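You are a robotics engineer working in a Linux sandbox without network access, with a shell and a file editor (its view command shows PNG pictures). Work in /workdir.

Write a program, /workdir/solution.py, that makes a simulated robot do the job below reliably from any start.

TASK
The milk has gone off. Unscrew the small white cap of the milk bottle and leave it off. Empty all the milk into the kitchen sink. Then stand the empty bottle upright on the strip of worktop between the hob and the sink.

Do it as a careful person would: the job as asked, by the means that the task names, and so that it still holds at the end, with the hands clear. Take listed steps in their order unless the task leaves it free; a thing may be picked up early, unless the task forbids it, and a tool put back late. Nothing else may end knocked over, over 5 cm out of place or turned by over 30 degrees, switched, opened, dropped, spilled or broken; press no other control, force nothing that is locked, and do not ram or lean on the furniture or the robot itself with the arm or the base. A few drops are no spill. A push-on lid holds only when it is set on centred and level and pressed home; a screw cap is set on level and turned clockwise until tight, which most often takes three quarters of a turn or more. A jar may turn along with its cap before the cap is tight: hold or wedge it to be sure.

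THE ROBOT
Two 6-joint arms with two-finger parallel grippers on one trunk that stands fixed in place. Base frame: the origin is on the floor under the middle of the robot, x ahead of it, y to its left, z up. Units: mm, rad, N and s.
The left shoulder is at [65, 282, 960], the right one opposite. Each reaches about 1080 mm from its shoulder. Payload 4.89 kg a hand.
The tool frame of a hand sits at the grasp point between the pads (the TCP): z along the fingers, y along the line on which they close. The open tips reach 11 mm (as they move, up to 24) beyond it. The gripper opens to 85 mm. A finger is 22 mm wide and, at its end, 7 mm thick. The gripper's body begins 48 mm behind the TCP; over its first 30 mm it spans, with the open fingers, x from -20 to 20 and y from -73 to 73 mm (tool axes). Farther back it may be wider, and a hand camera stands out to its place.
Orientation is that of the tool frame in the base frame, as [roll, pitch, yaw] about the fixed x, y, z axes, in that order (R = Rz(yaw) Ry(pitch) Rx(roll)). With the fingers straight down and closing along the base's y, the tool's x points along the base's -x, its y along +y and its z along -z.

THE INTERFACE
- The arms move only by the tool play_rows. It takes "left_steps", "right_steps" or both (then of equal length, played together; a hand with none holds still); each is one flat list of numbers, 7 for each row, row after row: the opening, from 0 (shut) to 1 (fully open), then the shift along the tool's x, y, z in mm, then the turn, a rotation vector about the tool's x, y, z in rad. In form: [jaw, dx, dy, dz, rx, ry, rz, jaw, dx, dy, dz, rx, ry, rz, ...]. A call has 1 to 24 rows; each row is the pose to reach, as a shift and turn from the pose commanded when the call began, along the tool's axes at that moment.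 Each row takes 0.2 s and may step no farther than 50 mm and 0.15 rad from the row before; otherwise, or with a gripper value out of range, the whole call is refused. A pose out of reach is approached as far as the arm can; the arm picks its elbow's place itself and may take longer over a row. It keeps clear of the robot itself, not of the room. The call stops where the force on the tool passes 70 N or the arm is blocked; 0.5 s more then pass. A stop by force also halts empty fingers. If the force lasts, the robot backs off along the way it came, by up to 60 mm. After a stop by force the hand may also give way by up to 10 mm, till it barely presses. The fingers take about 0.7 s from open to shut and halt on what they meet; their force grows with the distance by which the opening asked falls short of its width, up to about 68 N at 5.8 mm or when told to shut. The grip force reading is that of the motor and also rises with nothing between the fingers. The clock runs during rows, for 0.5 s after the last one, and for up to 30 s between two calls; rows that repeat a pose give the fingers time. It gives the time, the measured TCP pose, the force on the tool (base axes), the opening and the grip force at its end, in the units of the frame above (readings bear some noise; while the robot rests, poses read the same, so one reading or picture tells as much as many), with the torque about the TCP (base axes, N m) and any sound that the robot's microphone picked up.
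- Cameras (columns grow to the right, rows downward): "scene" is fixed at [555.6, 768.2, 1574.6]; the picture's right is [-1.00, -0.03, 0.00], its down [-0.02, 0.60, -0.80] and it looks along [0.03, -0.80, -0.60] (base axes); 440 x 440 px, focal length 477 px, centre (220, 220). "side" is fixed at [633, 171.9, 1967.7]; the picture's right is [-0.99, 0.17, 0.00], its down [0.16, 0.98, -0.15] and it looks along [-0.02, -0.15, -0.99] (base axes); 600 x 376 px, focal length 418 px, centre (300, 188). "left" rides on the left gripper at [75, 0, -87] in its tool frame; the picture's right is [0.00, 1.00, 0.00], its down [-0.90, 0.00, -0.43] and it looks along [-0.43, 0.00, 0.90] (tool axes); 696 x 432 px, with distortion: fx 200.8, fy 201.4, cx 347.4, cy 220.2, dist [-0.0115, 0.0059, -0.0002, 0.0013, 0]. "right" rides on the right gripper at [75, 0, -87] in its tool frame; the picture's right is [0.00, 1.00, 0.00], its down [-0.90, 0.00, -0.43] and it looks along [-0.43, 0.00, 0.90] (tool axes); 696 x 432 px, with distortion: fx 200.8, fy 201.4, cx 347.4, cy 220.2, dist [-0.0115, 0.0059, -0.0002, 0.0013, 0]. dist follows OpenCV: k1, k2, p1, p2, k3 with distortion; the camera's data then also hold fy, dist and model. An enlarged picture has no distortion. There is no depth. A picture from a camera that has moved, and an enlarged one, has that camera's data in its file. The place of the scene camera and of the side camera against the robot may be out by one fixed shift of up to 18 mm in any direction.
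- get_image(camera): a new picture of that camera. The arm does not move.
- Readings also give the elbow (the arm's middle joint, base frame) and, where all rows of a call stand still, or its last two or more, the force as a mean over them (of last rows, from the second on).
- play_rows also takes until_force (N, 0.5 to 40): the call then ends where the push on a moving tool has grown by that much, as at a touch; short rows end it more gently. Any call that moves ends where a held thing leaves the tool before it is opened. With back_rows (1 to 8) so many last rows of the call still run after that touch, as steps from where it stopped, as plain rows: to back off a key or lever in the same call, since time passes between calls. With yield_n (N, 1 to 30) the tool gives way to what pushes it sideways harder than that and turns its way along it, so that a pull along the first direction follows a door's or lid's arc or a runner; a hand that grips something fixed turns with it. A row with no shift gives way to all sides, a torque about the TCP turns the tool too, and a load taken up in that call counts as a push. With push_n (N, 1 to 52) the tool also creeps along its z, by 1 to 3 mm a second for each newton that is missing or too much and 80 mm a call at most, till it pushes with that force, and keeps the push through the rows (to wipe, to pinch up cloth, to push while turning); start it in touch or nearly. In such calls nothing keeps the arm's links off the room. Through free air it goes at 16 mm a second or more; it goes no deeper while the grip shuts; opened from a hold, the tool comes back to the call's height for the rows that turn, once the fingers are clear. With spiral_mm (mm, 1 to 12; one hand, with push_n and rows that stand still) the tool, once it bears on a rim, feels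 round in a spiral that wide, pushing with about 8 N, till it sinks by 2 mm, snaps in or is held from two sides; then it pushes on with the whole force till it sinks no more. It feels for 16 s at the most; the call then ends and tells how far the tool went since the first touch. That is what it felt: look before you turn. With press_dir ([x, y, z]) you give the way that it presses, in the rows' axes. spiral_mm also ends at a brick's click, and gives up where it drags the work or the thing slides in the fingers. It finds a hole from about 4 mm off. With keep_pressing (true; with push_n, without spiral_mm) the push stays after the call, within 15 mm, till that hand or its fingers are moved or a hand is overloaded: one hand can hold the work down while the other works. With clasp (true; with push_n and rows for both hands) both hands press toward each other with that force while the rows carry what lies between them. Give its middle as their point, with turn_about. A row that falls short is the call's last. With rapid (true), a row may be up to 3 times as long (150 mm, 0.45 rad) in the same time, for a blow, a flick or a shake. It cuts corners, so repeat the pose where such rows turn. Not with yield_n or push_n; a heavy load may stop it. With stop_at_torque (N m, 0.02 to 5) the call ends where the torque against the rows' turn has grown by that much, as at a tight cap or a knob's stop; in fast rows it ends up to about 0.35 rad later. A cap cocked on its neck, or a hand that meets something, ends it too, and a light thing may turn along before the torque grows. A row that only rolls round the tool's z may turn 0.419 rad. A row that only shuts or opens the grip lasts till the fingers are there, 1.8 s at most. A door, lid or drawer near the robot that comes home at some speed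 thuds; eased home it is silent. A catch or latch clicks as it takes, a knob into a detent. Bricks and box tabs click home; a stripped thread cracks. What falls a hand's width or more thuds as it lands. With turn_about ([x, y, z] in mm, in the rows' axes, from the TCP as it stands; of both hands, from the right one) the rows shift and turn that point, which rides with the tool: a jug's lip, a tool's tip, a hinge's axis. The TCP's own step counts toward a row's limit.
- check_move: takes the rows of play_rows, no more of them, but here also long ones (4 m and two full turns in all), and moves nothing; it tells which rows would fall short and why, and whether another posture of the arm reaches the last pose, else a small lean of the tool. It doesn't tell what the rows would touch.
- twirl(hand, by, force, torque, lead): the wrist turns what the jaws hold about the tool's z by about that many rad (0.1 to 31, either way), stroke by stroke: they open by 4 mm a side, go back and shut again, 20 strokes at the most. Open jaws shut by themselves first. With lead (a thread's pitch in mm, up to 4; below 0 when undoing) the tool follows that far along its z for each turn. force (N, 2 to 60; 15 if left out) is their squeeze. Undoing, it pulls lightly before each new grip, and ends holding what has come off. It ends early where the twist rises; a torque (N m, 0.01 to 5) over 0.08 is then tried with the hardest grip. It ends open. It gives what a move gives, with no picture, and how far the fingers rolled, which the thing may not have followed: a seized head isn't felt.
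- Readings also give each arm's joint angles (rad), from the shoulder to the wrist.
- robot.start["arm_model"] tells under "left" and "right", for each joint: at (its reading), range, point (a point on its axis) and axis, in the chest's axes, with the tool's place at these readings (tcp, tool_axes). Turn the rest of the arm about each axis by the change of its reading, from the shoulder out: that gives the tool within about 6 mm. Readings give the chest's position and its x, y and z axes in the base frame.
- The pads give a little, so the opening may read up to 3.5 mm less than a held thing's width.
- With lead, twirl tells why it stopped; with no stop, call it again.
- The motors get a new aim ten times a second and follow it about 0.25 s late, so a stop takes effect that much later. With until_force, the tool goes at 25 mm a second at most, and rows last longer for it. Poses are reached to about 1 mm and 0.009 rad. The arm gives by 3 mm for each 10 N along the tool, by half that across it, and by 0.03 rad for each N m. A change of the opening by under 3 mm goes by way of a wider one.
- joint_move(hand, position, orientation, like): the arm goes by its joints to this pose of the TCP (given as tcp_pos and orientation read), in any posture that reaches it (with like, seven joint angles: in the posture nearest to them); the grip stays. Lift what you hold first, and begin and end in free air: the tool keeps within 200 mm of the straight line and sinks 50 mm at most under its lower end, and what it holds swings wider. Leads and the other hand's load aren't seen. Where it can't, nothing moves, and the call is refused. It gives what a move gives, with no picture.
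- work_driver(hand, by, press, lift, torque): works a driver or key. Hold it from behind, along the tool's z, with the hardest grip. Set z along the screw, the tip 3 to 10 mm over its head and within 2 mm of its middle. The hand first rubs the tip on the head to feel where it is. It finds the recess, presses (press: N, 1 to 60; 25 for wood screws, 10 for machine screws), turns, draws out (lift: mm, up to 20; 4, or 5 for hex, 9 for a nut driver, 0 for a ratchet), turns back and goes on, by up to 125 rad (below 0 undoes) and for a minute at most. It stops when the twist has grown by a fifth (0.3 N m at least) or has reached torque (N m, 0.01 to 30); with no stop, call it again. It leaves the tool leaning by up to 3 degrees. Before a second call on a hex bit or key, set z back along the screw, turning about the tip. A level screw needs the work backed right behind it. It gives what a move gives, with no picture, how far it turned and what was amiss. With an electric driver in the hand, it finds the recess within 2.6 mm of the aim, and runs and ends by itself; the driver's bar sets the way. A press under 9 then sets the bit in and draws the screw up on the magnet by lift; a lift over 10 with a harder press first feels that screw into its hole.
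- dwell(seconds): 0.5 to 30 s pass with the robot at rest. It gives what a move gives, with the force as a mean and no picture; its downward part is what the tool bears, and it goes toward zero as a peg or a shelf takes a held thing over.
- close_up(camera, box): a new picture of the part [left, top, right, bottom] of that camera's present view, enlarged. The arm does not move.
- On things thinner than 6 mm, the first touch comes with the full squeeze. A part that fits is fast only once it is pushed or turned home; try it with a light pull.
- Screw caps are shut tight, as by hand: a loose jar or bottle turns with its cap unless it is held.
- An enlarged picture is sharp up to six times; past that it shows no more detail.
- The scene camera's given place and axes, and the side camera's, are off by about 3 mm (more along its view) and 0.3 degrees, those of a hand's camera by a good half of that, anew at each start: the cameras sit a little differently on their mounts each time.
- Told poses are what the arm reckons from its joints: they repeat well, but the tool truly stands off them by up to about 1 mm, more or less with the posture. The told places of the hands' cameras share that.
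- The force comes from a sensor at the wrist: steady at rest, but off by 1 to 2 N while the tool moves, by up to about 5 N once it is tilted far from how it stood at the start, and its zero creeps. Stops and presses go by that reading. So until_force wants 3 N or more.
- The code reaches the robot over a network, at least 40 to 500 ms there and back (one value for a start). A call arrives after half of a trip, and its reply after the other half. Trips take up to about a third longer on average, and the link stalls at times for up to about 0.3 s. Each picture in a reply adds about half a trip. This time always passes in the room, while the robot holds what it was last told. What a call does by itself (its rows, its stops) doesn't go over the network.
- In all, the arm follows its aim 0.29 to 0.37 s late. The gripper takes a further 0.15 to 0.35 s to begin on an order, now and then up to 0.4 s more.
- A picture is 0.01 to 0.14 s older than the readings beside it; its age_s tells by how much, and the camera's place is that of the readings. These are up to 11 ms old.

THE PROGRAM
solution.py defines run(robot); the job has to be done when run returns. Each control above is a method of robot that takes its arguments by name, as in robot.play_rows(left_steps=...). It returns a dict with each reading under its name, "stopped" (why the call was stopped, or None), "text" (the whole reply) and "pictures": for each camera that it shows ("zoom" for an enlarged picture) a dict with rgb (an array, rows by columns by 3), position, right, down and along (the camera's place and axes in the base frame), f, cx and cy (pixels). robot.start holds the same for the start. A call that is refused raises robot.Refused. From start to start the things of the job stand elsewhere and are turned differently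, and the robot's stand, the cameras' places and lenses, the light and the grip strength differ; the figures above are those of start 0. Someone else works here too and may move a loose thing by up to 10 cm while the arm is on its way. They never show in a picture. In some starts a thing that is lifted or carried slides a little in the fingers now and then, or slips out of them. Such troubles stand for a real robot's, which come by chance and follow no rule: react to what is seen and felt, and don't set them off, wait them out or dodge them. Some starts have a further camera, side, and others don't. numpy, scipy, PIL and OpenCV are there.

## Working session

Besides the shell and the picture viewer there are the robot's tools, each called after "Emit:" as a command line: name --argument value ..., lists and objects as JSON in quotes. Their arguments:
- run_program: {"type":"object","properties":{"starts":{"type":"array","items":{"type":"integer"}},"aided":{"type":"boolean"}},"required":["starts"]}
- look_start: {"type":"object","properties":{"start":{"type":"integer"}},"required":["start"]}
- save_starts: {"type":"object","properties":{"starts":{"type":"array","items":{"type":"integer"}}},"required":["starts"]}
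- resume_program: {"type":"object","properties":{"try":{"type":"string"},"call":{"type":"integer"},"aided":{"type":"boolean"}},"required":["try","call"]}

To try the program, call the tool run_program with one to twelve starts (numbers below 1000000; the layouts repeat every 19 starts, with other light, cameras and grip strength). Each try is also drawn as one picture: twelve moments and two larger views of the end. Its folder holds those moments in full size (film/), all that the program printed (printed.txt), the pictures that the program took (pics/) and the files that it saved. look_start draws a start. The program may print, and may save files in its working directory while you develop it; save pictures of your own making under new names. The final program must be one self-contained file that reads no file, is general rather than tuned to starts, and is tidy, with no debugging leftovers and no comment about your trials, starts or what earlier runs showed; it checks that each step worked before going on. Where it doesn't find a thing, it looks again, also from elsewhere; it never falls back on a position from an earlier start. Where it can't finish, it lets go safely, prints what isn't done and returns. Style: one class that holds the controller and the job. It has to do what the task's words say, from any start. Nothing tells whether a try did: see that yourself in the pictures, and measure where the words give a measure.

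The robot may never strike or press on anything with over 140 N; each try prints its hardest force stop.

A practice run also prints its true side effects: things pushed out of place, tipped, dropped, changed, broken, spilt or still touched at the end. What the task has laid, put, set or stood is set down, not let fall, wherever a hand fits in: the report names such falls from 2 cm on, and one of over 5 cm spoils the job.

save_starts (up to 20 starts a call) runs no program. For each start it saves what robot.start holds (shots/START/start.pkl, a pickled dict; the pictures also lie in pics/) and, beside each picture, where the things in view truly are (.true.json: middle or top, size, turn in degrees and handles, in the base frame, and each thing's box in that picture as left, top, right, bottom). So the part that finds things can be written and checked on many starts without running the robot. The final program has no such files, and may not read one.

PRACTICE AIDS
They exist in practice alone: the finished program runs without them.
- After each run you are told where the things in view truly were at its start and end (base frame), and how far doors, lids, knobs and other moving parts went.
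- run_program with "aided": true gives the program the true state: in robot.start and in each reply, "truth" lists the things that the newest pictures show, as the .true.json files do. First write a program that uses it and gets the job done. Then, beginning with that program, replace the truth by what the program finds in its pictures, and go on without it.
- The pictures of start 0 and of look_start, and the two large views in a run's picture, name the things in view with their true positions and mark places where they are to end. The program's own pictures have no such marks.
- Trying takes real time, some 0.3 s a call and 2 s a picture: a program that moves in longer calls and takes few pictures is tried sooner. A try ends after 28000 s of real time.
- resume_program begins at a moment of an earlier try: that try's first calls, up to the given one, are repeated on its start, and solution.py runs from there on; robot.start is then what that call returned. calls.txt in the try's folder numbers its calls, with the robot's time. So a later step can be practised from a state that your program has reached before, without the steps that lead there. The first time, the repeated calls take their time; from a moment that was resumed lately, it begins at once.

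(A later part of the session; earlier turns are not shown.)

```bash
cd /workdir && cat dev/main.py
```

```text
"""Uncap the milk bottle, empty it into the sink and stand it between hob and sink.

The right hand holds the bottle from the side, camera uppermost; the left hand
unscrews the cap from above. Things are found by fitting their outlines to the
pictures. Units: mm, rad, N and s, in the base frame.
"""
import itertools

import cv2
import numpy as np
from scipy.ndimage import map_coordinates
from scipy.spatial.transform import Rotation

UP = np.array([0.0, 0.0, 1.0])

# Sizes of the things; pairs are (front to back, left to right).
HOB_SIZE, HOB_SETBACK = np.array([491.0, 288.0]), 104.0
BOWL_SIZE, RIM_WIDTH = np.array([326.0, 454.0]), 38.0
BODY_RADIUS, NECK_RADIUS, CAP_RADIUS = 30.7, 18.0, 21.6
SHOULDER_AT, NECK_AT, MOUTH_AT = 155.0, 201.0, 220.0
CAP_HEIGHT, CAP_TOP = 14.0, 223.0

# How they are handled.
GRIP_AT = 100.0           # height of the grip on the bottle
CAP_GRIP = 4.0            # TCP over the cap's top; the finger tips then just cover its side
CLEARANCE = 16.0          # of the carried bottle over the worktop
POUR_HEADING = 0.5        # of the right hand, from the kitchen's back direction
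FIRST_FLOW, FULL_TILT = 1.0, 2.15
EMPTY_WEIGHT = 3.2        # the most that the bottle weighs without milk

# Least outline scores that count as found.
HOB_SEEN, SINK_SEEN, BOTTLE_SEEN = 0.35, 0.17, 0.48


def unit(vectors):
    return vectors / np.maximum(np.linalg.norm(vectors, axis=-1, keepdims=True), 1e-9)


def level(angle):
    """The horizontal unit vector at this angle from the base's x axis."""
    return np.stack([np.cos(angle), np.sin(angle), np.zeros_like(angle, dtype=float)], -1)


def turn(x=0.0, y=0.0, z=0.0):
    return Rotation.from_rotvec([x, y, z]).as_matrix()


def from_above(heading, lean=0.0):
    """Tool axes with the fingers down, leaning toward the heading, and the camera behind."""
    return turn(z=heading) @ turn(y=np.pi - lean)


def from_side(heading, roll=0.0, dip=0.0):
    """Tool axes with the fingers level along the heading and, unrolled, the camera on top."""
    return np.column_stack([UP, level(heading - np.pi / 2), level(heading)]) @ turn(z=roll) @ turn(y=-dip)


def make_view(picture, camera):
    """A picture with its brightness scaled so that white things are near 1."""
    grey = cv2.GaussianBlur(picture["rgb"].astype(np.float32).mean(axis=2), (0, 0), 0.7)
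    axes = {key: np.asarray(picture[key], float) for key in ("position", "right", "down", "along")}
    return {**picture, **axes, "grey": grey / max(np.percentile(grey, 97), 1.0),
            "on_hand": camera in ("left", "right")}


def project(view, points):
    """Columns and rows of points, and which of them the picture shows clear of its own hand."""
    rays = points - view["position"]
    depth = rays @ view["along"]
    x = rays @ view["right"] / np.maximum(depth, 1.0)
    y = rays @ view["down"] / np.maximum(depth, 1.0)
    r2 = x * x + y * y
    seen = (depth > 1.0) & (r2 < 5.0)
    if view["on_hand"]:
        seen &= y < np.interp(abs(x), [0.31, 0.33, 0.48, 0.70, 1.10, 1.75], [0.62, 0.12, 0.12, 0.36, 0.42, 0.85])
    if view.get("dist") is not None:
        k1, k2, p1, p2, k3 = view["dist"]
        gain = 1 + r2 * (k1 + r2 * (k2 + r2 * k3))
        x, y = (x * gain + 2 * p1 * x * y + p2 * (r2 + 2 * x * x),
                y * gain + 2 * p2 * x * y + p1 * (r2 + 2 * y * y))
    column = view["cx"] + view["f"] * x
    row = view["cy"] + view.get("fy", view["f"]) * y
    height, width = view["grey"].shape
    return column, row, seen & (column > 1) & (column < width - 1) & (row > 1) & (row < height - 1)


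def brightness(view, points):
    """The brightness at points, NaN where the picture doesn't show them."""
    column, row, seen = project(view, points)
    places = [np.where(seen, row, 1) - 0.5, np.where(seen, column, 1) - 0.5]
    return np.where(seen, map_coordinates(view["grey"], places, order=1), np.nan)


def edge_strength(view, points, normals, gap, contrast):
    """How much brighter it is just inside an outline than just outside it, from -1 to 1."""
    pixel = np.linalg.norm(points - view["position"], axis=-1, keepdims=True) / view["f"]
    reach = normals * np.maximum(gap, 0.8 * pixel)
    step = brightness(view, points - reach) - brightness(view, points + reach)
    return step / (abs(step) + contrast)


def seen_mean(strengths):
    """The mean along each outline over what is in view; a mostly hidden outline counts for less."""
    seen = np.isfinite(strengths).sum(axis=1)
    return np.nansum(strengths, axis=1) / np.maximum(seen, 0.8 * strengths.shape[1])


def best_fit(score, guess, span, step, gap, halvings, keep=6):
    """Coarse-to-fine grid search within guess +- span; gives the best parameters and their score."""
    step = np.array(step, float)
    counts = np.ceil(np.array(span) / step).astype(int)
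    grid = np.array(list(itertools.product(*[range(-n, n + 1) for n in counts])))
    near = np.array(list(itertools.product(*[range(-2, 3) if n else [0] for n in counts])))
    trials = guess + grid * step
    for _ in range(halvings + 1):
        scores = np.concatenate([score(part, gap) for part in np.array_split(trials, len(trials) // 2000 + 1)])
        best = trials[np.argsort(-scores)[:keep]]
        step, gap = step / 2, gap / 2
        trials = np.unique((best[:, None] + near * step).reshape(-1, len(step)).round(6), axis=0)
    return best[0], scores.max()


def rectangle(size, sides=((1, 0), (-1, 0), (0, 1), (0, -1))):
    """Rows of x, y and outward normal along the given sides of a rectangle round the origin."""
    along = np.linspace(-0.42, 0.42, 9)
    normals = np.repeat(sides, len(along), axis=0)
    return np.hstack([(normals / 2 + np.tile(along, len(sides))[:, None] * normals[:, ::-1]) * size, normals])


def fixture_score(views, outline, trials, gap):
    """Evidence for a level outline that is lighter along its normals; trials are rows of x, y, z, yaw."""
    axes = np.stack([level(trials[:, 3]), level(trials[:, 3] + np.pi / 2)], 1)
    points, normals = trials[:, None, :3] + outline[:, :2] @ axes, outline[:, 2:] @ axes
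    return -seen_mean(np.hstack([edge_strength(view, points, normals, gap, 0.3) for view in views]))


def bottle_score(view, feet, axes, gap, capped):
    """Evidence for the bottle's silhouette with its foot at each of feet, rising along axes."""
    top, top_radius = (CAP_TOP, CAP_RADIUS) if capped else (MOUTH_AT, NECK_RADIUS)
    heights = np.r_[np.arange(15, 110, 12), np.arange(110, top - 1, 4.0)][:, None]
    radii = np.interp(heights, [SHOULDER_AT, NECK_AT], [BODY_RADIUS, NECK_RADIUS])
    radii[heights > CAP_TOP - CAP_HEIGHT] = top_radius
    taper = (NECK_RADIUS - BODY_RADIUS) / (NECK_AT - SHOULDER_AT) * ((heights > SHOULDER_AT) & (heights < NECK_AT))
    feet, axes = feet[:, None], np.broadcast_to(axes, feet.shape)[:, None]
    eye_height = np.sum((view["position"] - feet) * axes, axis=-1, keepdims=True)
    eye = view["position"] - feet - eye_height * axes
    toward = unit(eye)
    across = np.cross(axes, toward)
    cos = np.clip((radii + taper * (eye_height - heights)) / (np.linalg.norm(eye, axis=-1, keepdims=True) + 1e-9), -1, 1)
    parts = []
    for side in (-1, 1):
        outward = cos * toward + side * np.sqrt(1 - cos ** 2) * across
        parts.append(edge_strength(view, feet + heights * axes + radii * outward, outward, gap, 0.08))
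    arc = np.linspace(-1, 1, 10)[:, None]
    outward = np.sin(arc) * across + np.cos(arc) * toward * np.sign(top - eye_height)
    parts.append(edge_strength(view, feet + top * axes + top_radius * outward, axes + 0.7 * outward, gap, 0.08))
    strengths = np.hstack(parts)
    return seen_mean(np.maximum(strengths, -0.3 * strengths))


class MilkJob:
    """The controller and the job. A step that goes wrong raises RuntimeError and is tried again."""

    def __init__(self, robot):
        self.robot = robot
        self.state = dict(robot.start)
        self.jaws = {"left": 1.0, "right": 1.0}
        self.corner = self.yaw = None    # the kitchen's frame: the hob's front corner nearest the sink
        self.bowl = None                 # the middle of the sink bowl in that frame
        self.heading = None              # of the right hand when it takes the bottle
        self.foot = None                 # where the bottle was last seen standing
        self.hold = None                 # the bottle in the hand: grip height, offsets along y and z, lean
        self.free_force = 0.0            # upward force on the empty right hand
        self.capped = True

    # ---- Arms

    def call(self, control, **arguments):
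        reply = getattr(self.robot, control)(**arguments)
        self.state.update(reply)
        return reply

    def pose(self, hand):
        axes = Rotation.from_euler("xyz", self.state[f"{hand}_orientation"]).as_matrix()
        return np.array(self.state[f"{hand}_tcp_pos"], float), axes

    def width(self, hand):
        return self.state[f"{hand}_width"]

    def rows(self, hand, poses):
        position, axes = self.pose(hand)
        rows = [[self.jaws[hand], *(axes.T @ (p - position)), *Rotation.from_matrix(axes.T @ a).as_rotvec()]
                for p, a in poses]
        return {f"{hand}_steps": np.ravel(rows).tolist()}

    def in_reach(self, hand, *poses):
        return "fall short" not in self.robot.check_move(**self.rows(hand, poses))["text"]

    def move(self, hand, position, axes=None, step=35.0, swing=0.12, touch=None):
        """Move in a straight line. With touch (N), stop at such a force and tell whether it came."""
        axes = self.pose(hand)[1] if axes is None else axes
        options = {"until_force": touch} if touch else {}
        for _ in range(12):
            start, start_axes = self.pose(hand)
            shift, rotation = position - start, Rotation.from_matrix(start_axes.T @ axes).as_rotvec()
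            count = int(max(np.linalg.norm(shift) / step, np.linalg.norm(rotation) / swing)) + 1
            parts = np.arange(1, min(count, 24) + 1) / count
            poses = [(start + part * shift, start_axes @ turn(*(part * rotation))) for part in parts]
            stopped = self.call("play_rows", **self.rows(hand, poses), **options)["stopped"]
            if stopped and touch and "as was asked" in stopped:
                return True
            if stopped:
                raise RuntimeError(stopped)
            if count <= 24 and np.linalg.norm(position - self.pose(hand)[0]) < 5:
                return False
        raise RuntimeError(f"the {hand} hand can't reach its place")

    def set_jaws(self, hand, opening):
        self.jaws[hand] = opening
        self.call("play_rows", **{f"{hand}_steps": [opening, 0, 0, 0, 0, 0, 0] * 2})

    def load(self, seconds=0.5):
        """The weight that the right hand bears."""
        return self.free_force - self.call("dwell", seconds=seconds)["right_wrist_force"][2]

    def look(self, camera):
        return make_view(self.call("get_image", camera=camera)["pictures"][camera], camera)

    # ---- The kitchen

    def spot(self, back, left, up=0.0):
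        """The point that lies so far from the hob's corner."""
        return self.corner + turn(z=self.yaw) @ [back, left, up]

    def in_kitchen(self, point):
        return (point - self.corner) @ turn(z=self.yaw)

    def strip_width(self):
        return -self.bowl[1] - BOWL_SIZE[1] / 2 - RIM_WIDTH

    def strip_spot(self, back=80.0, up=0.0):
        """A point on the middle line of the strip between hob and sink."""
        return self.spot(back, -self.strip_width() / 2, up)

    def cap_spot(self):
        """The bare worktop in front of the hob."""
        return self.spot(-HOB_SETBACK / 2 + 10, 90)

    def fit_kitchen(self, views, guess, span, step, gap):
        """Find the hob, with the worktop's edge before it, and the sink to its right."""
        front_edge = rectangle(HOB_SIZE + [2 * HOB_SETBACK, 0], [(-1, 0)]) * [1, 1, -1, -1]
        outline = np.vstack([rectangle(HOB_SIZE), front_edge])
        hob, hob_score = best_fit(lambda t, g: fixture_score(views, outline, t, g), guess, span, step, gap, 3, keep=4)
        rim = rectangle(BOWL_SIZE + 2 * RIM_WIDTH, [(-1, 0), (0, 1), (0, -1)])
        outline = np.vstack([rectangle(BOWL_SIZE), rim])
        guess = np.r_[hob[:3] + 700 * level(hob[3] - np.pi / 2), hob[3]]
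        sink, sink_score = best_fit(lambda t, g: fixture_score(views, outline, t, g),
                                    guess, [120, 220, 0, 0], [10, 10, 1, 1], 12, 1)
        self.yaw = hob[3]
        self.corner = hob[:3] - turn(z=self.yaw) @ np.r_[HOB_SIZE / 2, 0]
        self.bowl = self.in_kitchen(sink[:3])[:2]
        return hob_score, sink_score

    def survey(self):
        """Find the kitchen from afar, then measure it from both hands' lookouts."""
        views = [make_view(picture, camera) for camera, picture in self.robot.start["pictures"].items()]
        start = self.pose("left")[0]
        for shift, lean in (([0, 0, 0], 0.55), ([30, 60, 20], 0.7), ([-30, 30, 0], 0.4)):
            self.move("left", start + shift, from_above(0, lean))
            view = self.look("left")
            scores = self.fit_kitchen(views + [view, view], [900, 400, 910, 0], [300, 450, 40, 0.2], [25, 25, 40, 0.1], 32)
            if scores[0] > 0.5 * HOB_SEEN and scores[1] > 0.5 * SINK_SEEN:
                self.left_to_lookout()
                self.right_to_lookout()
                near_views = [self.look("left"), self.look("right"), view]
                guess = np.r_[self.spot(*HOB_SIZE / 2), self.yaw]
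                scores = self.fit_kitchen(near_views, guess, [40, 40, 30, 0.04], [10, 10, 10, 0.02], 16)
                if scores[0] > HOB_SEEN and scores[1] > SINK_SEEN:
                    return
        raise RuntimeError("the hob and the sink were not found")

    def left_to_lookout(self):
        self.move("left", self.strip_spot(back=-70, up=365), from_above(self.yaw, 0.4))

    def right_to_lookout(self, swerve=0.0):
        """Bring the right hand, level and with its wrist turned over, to where it sees the whole strip."""
        middle = self.strip_spot()
        mount = np.array(self.robot.start["arm_model"]["right"]["point"][0]) + self.state["chest position"]
        self.heading = np.arctan2(middle[1] - mount[1], middle[0] - mount[0])
        axes = from_side(self.heading + swerve, dip=0.02)
        position = middle - 400 * level(self.heading + swerve) + 250 * UP
        if self.state["right_joint angles"][5] < 0:
            self.move("right", position, axes)
        else:
            self.call("joint_move", hand="right", position=position.tolist(),
                      orientation=Rotation.from_matrix(axes).as_euler("xyz").tolist(),
                      like=[0.3, -0.2, 0.0, 2.0, 0.2, -1.1, 0.0])

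    # ---- Finding and taking the bottle

    def fit_standing(self, views, guess, span):
        """The foot of the bottle if the views show it standing within span of the guess."""
        def score(feet, gap):
            return np.mean([bottle_score(view, feet, UP, gap, self.capped) for view in views], axis=0)
< truncated lines 306-314 >
...erve)
            foot = self.fit_standing([self.look("right")], self.strip_spot(), 240)
            if foot is not None:
                return foot
        raise RuntimeError("the bottle is not to be seen standing on the worktop")

    def held_bottle(self, holds, position, axes):
        """Feet and axes of the bottle for the given holds of a hand at this pose."""
        height, across, ahead, lean = np.moveaxis(np.asarray(holds)[..., None], -2, 0)
        axis = np.cos(lean) * axes[:, 0] + np.sin(lean) * axes[:, 2]
        return position + across * axes[:, 1] + ahead * axes[:, 2] - height * axis, axis

    def fit_hold(self, expected, span):
        """How the bottle lies between the right fingers, or None if the hand's camera doesn't show it."""
        view = self.look("right")
        pose = self.pose("right")

        def score(holds, gap):
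            change = abs(holds - expected) @ [0.0006, 0.0, 0.001, 0.1]
            return bottle_score(view, *self.held_bottle(holds, *pose), gap, self.capped) - change

        hold, found = best_fit(score, expected, span, [4, 2, 4, 0.06], 2, 2)
        return hold if found > 0.75 * BOTTLE_SEEN else None

    def back_off(self, distance):
        """Draw the right hand straight back till it is that far from where the bottle stood."""
        position, axes = self.pose("right")
        ahead = unit(axes[:, 2] * [1, 1, 0])
        way = distance - (self.foot - position) @ ahead
        if way > 5:
            self.move("right", position - way * ahead, step=20)

    def approach_bottle(self):
        """Close in on the bottle, looking after every step; False if it isn't where it was."""
        axes = from_side(self.heading)
        for distance in (230, 160, 105, 60):
            self.move("right", self.foot + GRIP_AT * UP - distance * axes[:, 2], axes, step=25)
            foot = self.fit_standing([self.look("right")], self.foot, 130)
            if foot is None:
                return False
            moved = np.linalg.norm(foot - self.foot) > 20 and distance < 200
            self.foot = foot
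            if moved:
                return False
        return not self.move("right", self.foot + GRIP_AT * UP, axes, step=5, touch=5)

    def grip_bottle(self):
        """Centre the open fingers on the bottle that stands between them and shut them."""
        for _ in range(3):
            position, axes = self.pose("right")
            hold = self.fit_hold(np.array([position[2] - self.foot[2], 0, 0, 0]), [8, 12, 24, 0])
            if hold is None:
                return False
            self.foot = self.held_bottle(hold, position, axes)[0]
            if np.all(abs(hold[:3] - [GRIP_AT, 0, 0]) < [6, 2.5, 5]):
                break
            self.move("right", self.foot + GRIP_AT * UP, step=5, touch=5)
        self.free_force -= self.load()
        self.set_jaws("right", 0.0)
        if abs(self.width("right") - 2 * BODY_RADIUS) > 7:
            self.set_jaws("right", 1.0)
            return False
        self.hold = hold
        return True

    def take_bottle(self):
        for _ in range(6):
            if self.foot is not None:
                self.back_off(240)
            self.foot = self.find_bottle()
            if self.approach_bottle() and self.grip_bottle():
                return
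        raise RuntimeError("the bottle could not be gripped")

    # ---- Carrying the bottle

    def check_hold(self):
        """Make sure that the bottle is still held, and measure how it now lies in the fingers."""
        if self.width("right") < NECK_RADIUS:
            raise RuntimeError("the bottle has slipped out of the fingers")
        hold = self.fit_hold(self.hold, [48, 2, 8, 0.42])
        if hold is not None:
            self.hold = hold

    def has_slid(self):
        return abs(self.hold[0] - GRIP_AT) > 22 or abs(self.hold[3]) > 0.12

    def hand_over(self, spot, axes, clearance=CLEARANCE):
        """Where the hand must be, turned so, for the bottle's foot to clear the spot by that much."""
        foot, axis = self.held_bottle(self.hold * [1, 0, 1, 1], np.zeros(3), axes)
        return spot - foot + (clearance + BODY_RADIUS * np.hypot(axis[0], axis[1])) * UP

    def spot_below(self):
        """The point of the worktop under the held bottle's foot."""
        foot = self.held_bottle(self.hold * [1, 0, 1, 1], *self.pose("right"))[0]
        return np.r_[foot[:2], self.corner[2]]

    def upright_axes(self, heading=None):
        """Tool axes that hold the bottle upright, also if it leans in the fingers."""
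        if heading is None:
            ahead = self.pose("right")[1][:, 2]
            heading = np.arctan2(ahead[1], ahead[0])
        lean = self.hold[3] if abs(self.hold[3]) > 0.08 else 0.0
        return from_side(heading, dip=max(-lean, -0.12))

    def lift(self):
        """Raise the bottle just clear of the worktop; grip it anew if it has slid far."""
        extra = 0.0
        for _ in range(8):
            if self.has_slid():
                self.regrip()
                extra = 0.0
            axes = self.upright_axes()
            self.move("right", self.hand_over(self.spot_below(), axes, CLEARANCE + extra), axes, step=4)
            self.check_hold()
            wanted = self.hand_over(self.spot_below(), axes)[2]
            if self.pose("right")[0][2] > wanted - 6 and not self.has_slid():
                if self.load() > 1.0:
                    return
                extra += 4.0
        raise RuntimeError("the bottle doesn't come up with the hand")

    def carry(self, spot, heading):
        """Carry the bottle upright to just over the spot, in short legs that end at any touch."""
        self.lift()
        for _ in range(16):
            way = spot - self.spot_below()
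            part = min(1.0, 70 / max(np.linalg.norm(way), 1.0))
            axes = self.upright_axes(heading)
            goal = self.hand_over(self.spot_below() + part * way, axes)
            touched = self.move("right", goal, axes, step=5, swing=0.03, touch=3.5)
            self.check_hold()
            if touched or self.pose("right")[0][2] < self.hand_over(spot, axes)[2] - 6:
                self.lift()
            elif part == 1.0:
                return
        raise RuntimeError("the bottle could not be carried to its place")

    def set_down(self):
        """Lower the upright bottle till the worktop bears it."""
        spot, axes = self.spot_below(), self.upright_axes()
        if abs(axes[2, 2] - self.pose("right")[1][2, 2]) > 0.03:
            self.move("right", self.hand_over(spot, axes), axes, step=5, swing=0.04)
        for _ in range(4):
            if self.load() < 0.9:
                self.foot = self.spot_below()
                return
            if not self.move("right", self.hand_over(spot, axes, -12), axes, step=1.5, touch=3.5):
                break
        raise RuntimeError("the bottle doesn't meet the worktop")

    def release(self):
        self.set_jaws("right", 0.8)
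        self.set_jaws("right", 1.0)
        self.hold = None

    def regrip(self):
        """Stand the bottle where it is and grip it at the proper height again."""
        self.set_down()
        self.release()
        ahead = self.pose("right")[1][:, 2]
        self.move("right", self.foot + GRIP_AT * UP, from_side(np.arctan2(ahead[1], ahead[0])), step=8, swing=0.05)
        if not self.grip_bottle():
            raise RuntimeError("the bottle could not be gripped anew")

    # ---- The cap

    def holds_cap(self):
        return self.jaws["left"] == 0 and abs(self.width("left") - 2 * CAP_RADIUS) < 5

    def over_cap(self, height):
        """The left hand's pose that far above its grip on the cap, with its camera clear of the right hand's."""
        foot, axis = self.held_bottle(self.hold * [1, 0, 1, 0], *self.pose("right"))
        return foot + CAP_TOP * axis + (CAP_GRIP + height) * UP, from_above(self.heading - np.pi / 2)

    def unscrew_cap(self):
        """Twist the cap off the standing, held bottle and lift it clear of the neck."""
        crowded = np.linalg.norm(self.spot_below() - self.cap_spot()) < 135
        if crowded or not self.in_reach("left", self.over_cap(40), self.over_cap(0)):
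            self.carry(self.strip_spot(back=40), self.heading)
        self.set_down()
        self.set_jaws("left", 1.0)
        self.move("left", *self.over_cap(40))
        if self.move("left", *self.over_cap(0), step=5, touch=6):
            raise RuntimeError("the left fingers met the bottle's top")
        self.set_jaws("left", 0.0)
        if abs(self.width("left") - 2 * NECK_RADIUS + 1) < 3:
            self.capped = False
            return
        if not self.holds_cap():
            raise RuntimeError("the left fingers missed the cap")
        for _ in range(3):
            reply = self.call("twirl", hand="left", by=-20, force=40, torque=2, lead=-3)
            if "come off" in reply["text"]:
                break
        else:
            raise RuntimeError("the cap doesn't come off")
        if self.move("left", self.pose("left")[0] + 22 * UP, step=4, touch=8) or not self.holds_cap():
            raise RuntimeError("the cap doesn't come up with the hand")
        self.capped = False

    def put_cap_down(self):
        """Carry the cap to the worktop, unwinding the wrist on the way, and set it down."""
        position, axes = self.pose("left")
        spot = self.cap_spot()
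        wound = self.state["left_joint angles"][6]
        for part in (0.5, 1.0):
            self.move("left", position + part * (spot - position) * [1, 1, 0], axes @ turn(z=part * wound), step=20)
        self.move("left", spot + (CAP_HEIGHT + CAP_GRIP + 20) * UP, step=25)
        if not self.holds_cap():
            raise RuntimeError("the cap has slipped out of the fingers")
        self.move("left", spot + (CAP_HEIGHT + CAP_GRIP - 10) * UP, step=2, touch=4)

    def withdraw_left(self):
        """Open the left hand and take it straight up, then back to its lookout."""
        if self.jaws["left"] == 0:
            self.set_jaws("left", 0.75)
        position, axes = self.pose("left")
        position[2] = max(position[2], self.corner[2] + CAP_TOP + 40)
        self.move("left", position)
        wound = self.state["left_joint angles"][6]
        if abs(wound) > 1.5:
            self.move("left", position, axes @ turn(z=wound / 2))
        self.jaws["left"] = 1.0
        self.left_to_lookout()

    # ---- The job

    def remove_cap(self):
        self.unscrew_cap()
        if self.holds_cap():
            self.put_cap_down()
        self.withdraw_left()

    def pouring_spot(self, tilt):
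        """Where the foot is at this tilt: on the worktop's side of the rim, with the mouth well over the bowl."""
        toward = level(POUR_HEADING - np.pi / 2)
        advance = 50 * np.clip(tilt / FIRST_FLOW, 0, 1)
        back = self.bowl[0] - 20 - (MOUTH_AT + 50) * toward[0]
        left = -self.strip_width() + BODY_RADIUS + 10
        return self.spot(*([back, left, 0] + advance * toward))

    def tilt_to(self, tilt, swing, touch=None):
        """Roll the bottle about its foot, which stays low over the worktop and the sink's rim."""
        axes = from_side(self.yaw + POUR_HEADING, roll=tilt)
        for attempt in range(4):
            position = self.hand_over(self.pouring_spot(tilt), axes, CLEARANCE + 5 * attempt)
            position[2] = max(position[2], self.corner[2] + 105)
            touched = self.move("right", position, axes, step=8, swing=swing, touch=touch)
            if touched:
                self.move("right", self.pose("right")[0] + CLEARANCE * UP, step=4)
            self.check_hold()
            if not touched:
                return
        raise RuntimeError("the bottle meets something as it tilts")

    def tilt(self):
        axes = self.pose("right")[1]
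        return np.arctan2(-axes[2, 1], axes[2, 0])

    def raise_bottle(self):
        for tilt in (1.5, FIRST_FLOW, 0.66, 0.33, 0.0):
            if tilt < self.tilt() - 0.05:
                self.tilt_to(tilt, 0.06, touch=3.5 if tilt < FIRST_FLOW else None)

    def empty_bottle(self):
        self.carry(self.pouring_spot(0), self.yaw + POUR_HEADING)
        for tilt in (0.33, 0.66, FIRST_FLOW):
            self.tilt_to(tilt, 0.05, touch=4)
        for tilt in (1.3, 1.6, 1.9, FULL_TILT):
            self.tilt_to(tilt, 0.0135)
        weight = self.load(3)
        for _ in range(10):
            before, weight = weight, self.load(3)
            if before - weight < 0.15:
                break
        self.raise_bottle()
        if self.load(2) > EMPTY_WEIGHT:
            raise RuntimeError("the bottle is still too heavy to be empty")

    def stand_bottle(self):
        goal = self.strip_spot()
        self.carry(goal, self.heading)
        self.set_down()
        self.release()
        self.back_off(170)
        foot = self.fit_standing([self.look("right")], goal, 130)
        if foot is None or abs(self.in_kitchen(foot)[1] / self.strip_width() + 0.5) > 0.25:
            raise RuntimeError("the bottle doesn't stand on the strip")

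    def recover(self):
        """After a mishap, bring both hands to a state from which a step can begin."""
        if self.holds_cap() and not self.capped:
            self.put_cap_down()
        self.withdraw_left()
        if self.hold is not None and self.width("right") < NECK_RADIUS:
            self.foot = self.spot_below()
            self.release()
        if self.hold is not None:
            self.raise_bottle()

    def let_go(self):
        """Stand a bottle that is still held on the worktop and take the hands away."""
        self.recover()
        if self.hold is not None:
            self.set_down()
            self.release()
            self.back_off(170)

    def attempt(self, step):
        """Run a step; tell whether it went through."""
        try:
            step()
        except (RuntimeError, self.robot.Refused) as trouble:
            print(f"Trouble: {trouble}")
            return False
        return True

    def persist(self, step):
        """Do a step with the bottle in hand, recovering and trying again if it fails."""
        for _ in range(4):
            if (self.hold is not None or self.attempt(self.take_bottle)) and self.attempt(step):
                return True
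            self.attempt(self.recover)
        return False

    def run(self):
        steps = [("take the cap off", self.remove_cap),
                 ("empty the milk into the sink", self.empty_bottle),
                 ("stand the bottle between hob and sink", self.stand_bottle)]
        if self.attempt(self.survey):
            while steps and self.persist(steps[0][1]):
                steps.pop(0)
            if steps:
                self.attempt(self.let_go)
        print("Not done: " + "; ".join(name for name, _ in steps) if steps else "Done.")


def run(robot):
    MilkJob(robot).run()
```

```bash
cd /workdir && cat dev/debug_tail.py; grep -v '^\s*$' runs/008_start0/printed.txt | cut -c1-260; ls runs/008_start0
```

```text
# ======== development wrapper ========
import pickle as _pk, sys as _sys
_bf = best_fit
def best_fit(*a, **k):
    r = _bf(*a, **k)
    print('      fit', _sys._getframe(1).f_code.co_name, np.round(r[0], 2).tolist(), round(float(r[1]), 2))
    return r
class Debug(MilkJob):
    n = 0
    T = {}
    def call(s, control, **k):
        r = MilkJob.call(s, control, **k); s.n += 1
        T = {t['name']: t for t in r.get('truth', [])}; s.T.update(T)
        h = 'left' if 'left_steps' in k or k.get('hand') == 'left' or k.get('camera') == 'left' else 'right'
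        f = _sys._getframe(1); names = []
        while f.f_code.co_name not in ('attempt', 'run'): names.append(f.f_code.co_name); f = f.f_back
        print(s.n, '<'.join(names[:3]), h[0], s.state['time'], *[s.state[h + '_' + k] for k in ('tcp_pos', 'wrist_force', 'width', 'grasp_force')], *[(n[-3:], [int(x) for x in T[n]['centre']], T[n]['tilt']) for n in ('milk bottle', 'milk bottle cap') if n in T and (h == 'left' or n[-1] == 'e')])
        x = [l[:110] for l in r['text'].split('\n') if not l.startswith(('left_', 'right_', 'chest', 'time', 'right joints', 'left joints'))]
        if x and control not in ('get_image', 'close_up'): print('   !!', x)
        for c, p in r.get('pictures', {}).items():
            _pk.dump((p, dict(s.T), {k: v for k, v in s.state.items() if k.startswith(('left', 'right'))}), open('p%03d.pkl' % s.n, 'wb'))
        return r
def run(robot):
    j = Debug(robot); j.T.update({t['name']: t for t in robot.start.get('truth', [])}); j.run(); print('\n' * 3000)
1 move<survey l 1.8 [369.7, 297.3, 1319.9] [0.1, -0.8, -0.6] 85.3 0.1 ('tle', [677, 290, 1020], 0) ('cap', [677, 290, 1126], 0)
2 look<survey l 1.8 [369.7, 297.3, 1319.9] [0.1, -0.8, -0.6] 85.3 0.1 ('tle', [677, 290, 1020], 0) ('cap', [677, 290, 1126], 0)
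      fit fit_kitchen [865.62, 496.88, 910.0, 0.01] 0.26
      fit fit_kitchen [839.37, -138.07, 910.0, 0.01] 0.27
3 move<left_to_lookout<survey l 5.1 [553.8, 235.9, 1274.9] [0.1, -0.6, 0.6] 85.3 0.1 ('tle', [677, 290, 1020], 0) ('cap', [677, 290, 1126], 0)
4 right_to_lookout<survey r 9.0 [423.6, -47.8, 1160.1] [-0.1, -2.4, -0.3] 85.3 0.0 ('tle', [677, 290, 1020], 0)
5 look<survey l 9.0 [553.9, 235.8, 1274.7] [0.2, 0.2, -0.2] 85.3 0.1 ('tle', [677, 290, 1020], 0) ('cap', [677, 290, 1126], 0)
6 look<survey r 9.0 [423.6, -47.8, 1160.1] [-0.1, -2.4, -0.3] 85.3 0.0 ('tle', [677, 290, 1020], 0)
      fit fit_kitchen [860.62, 494.38, 911.25, 0.0] 0.32
      fit fit_kitchen [805.62, -145.62, 911.25, 0.0] 0.27
7 move<survey l 11.6 [399.5, 356.9, 1341.0] [0.3, -1.0, 0.1] 85.3 0.1 ('tle', [677, 290, 1020], 0) ('cap', [677, 290, 1126], 0)
8 look<survey l 11.6 [399.5, 356.9, 1341.0] [0.3, -1.0, 0.1] 85.3 0.1 ('tle', [677, 290, 1020], 0) ('cap', [677, 290, 1126], 0)
      fit fit_kitchen [862.5, 496.88, 910.0, 0.01] 0.26
      fit fit_kitchen [841.25, -138.07, 910.0, 0.01] 0.28
9 move<left_to_lookout<survey l 14.8 [549.6, 235.7, 1273.4] [0.1, -0.1, 0.1] 85.3 0.1 ('tle', [677, 290, 1020], 0) ('cap', [677, 290, 1126], 0)
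10 move<right_to_lookout<survey r 15.8 [421.6, -48.9, 1160.1] [-0.3, -2.7, -1.2] 85.3 0.0 ('tle', [677, 290, 1020], 0)
11 look<survey l 15.8 [549.6, 236.1, 1273.3] [-0.1, -0.5, 0.0] 85.3 0.2 ('tle', [677, 290, 1020], 0) ('cap', [677, 290, 1126], 0)
12 look<survey r 15.8 [421.6, -48.9, 1160.1] [-0.3, -2.7, -1.2] 85.3 0.0 ('tle', [677, 290, 1020], 0)
      fit fit_kitchen [860.0, 494.38, 911.25, 0.0] 0.32
      fit fit_kitchen [805.0, -145.62, 911.25, 0.0] 0.27
13 move<survey l 18.5 [339.7, 326.7, 1320.4] [-0.1, -1.1, -0.1] 85.3 0.0 ('tle', [677, 290, 1020], 0) ('cap', [677, 290, 1126], 0)
14 look<survey l 18.5 [339.7, 326.7, 1320.4] [-0.1, -1.1, -0.1] 85.3 0.0 ('tle', [677, 290, 1020], 0) ('cap', [677, 290, 1126], 0)
      fit fit_kitchen [865.62, 500.0, 910.0, 0.01] 0.25
      fit fit_kitchen [839.37, -139.95, 910.0, 0.01] 0.28
15 move<left_to_lookout<survey l 22.1 [554.3, 237.8, 1273.4] [0.2, -0.2, 0.0] 85.3 0.0 ('tle', [677, 290, 1020], 0) ('cap', [677, 290, 1126], 0)
16 move<right_to_lookout<survey r 23.1 [423.5, -47.9, 1160.0] [-0.3, -3.0, -0.4] 85.3 0.1 ('tle', [677, 290, 1020], 0)
17 look<survey l 23.1 [554.3, 237.8, 1273.4] [-0.4, -0.7, 0.4] 85.3 0.1 ('tle', [677, 290, 1020], 0) ('cap', [677, 290, 1126], 0)
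18 look<survey r 23.1 [423.5, -47.9, 1160.0] [-0.3, -3.0, -0.4] 85.3 0.1 ('tle', [677, 290, 1020], 0)
      fit fit_kitchen [860.62, 495.0, 911.25, 0.0] 0.31
      fit fit_kitchen [807.37, -145.0, 911.25, 0.0] 0.28
Trouble: the hob and the sink were not found
Not done: take the cap off; empty the milk into the sink; stand the bottle between hob and sink
calls.txt
film
film.png
p002.pkl
p005.pkl
p006.pkl
p008.pkl
p011.pkl
p012.pkl
p014.pkl
p017.pkl
p018.pkl
pics
printed.txt
solution.py
```

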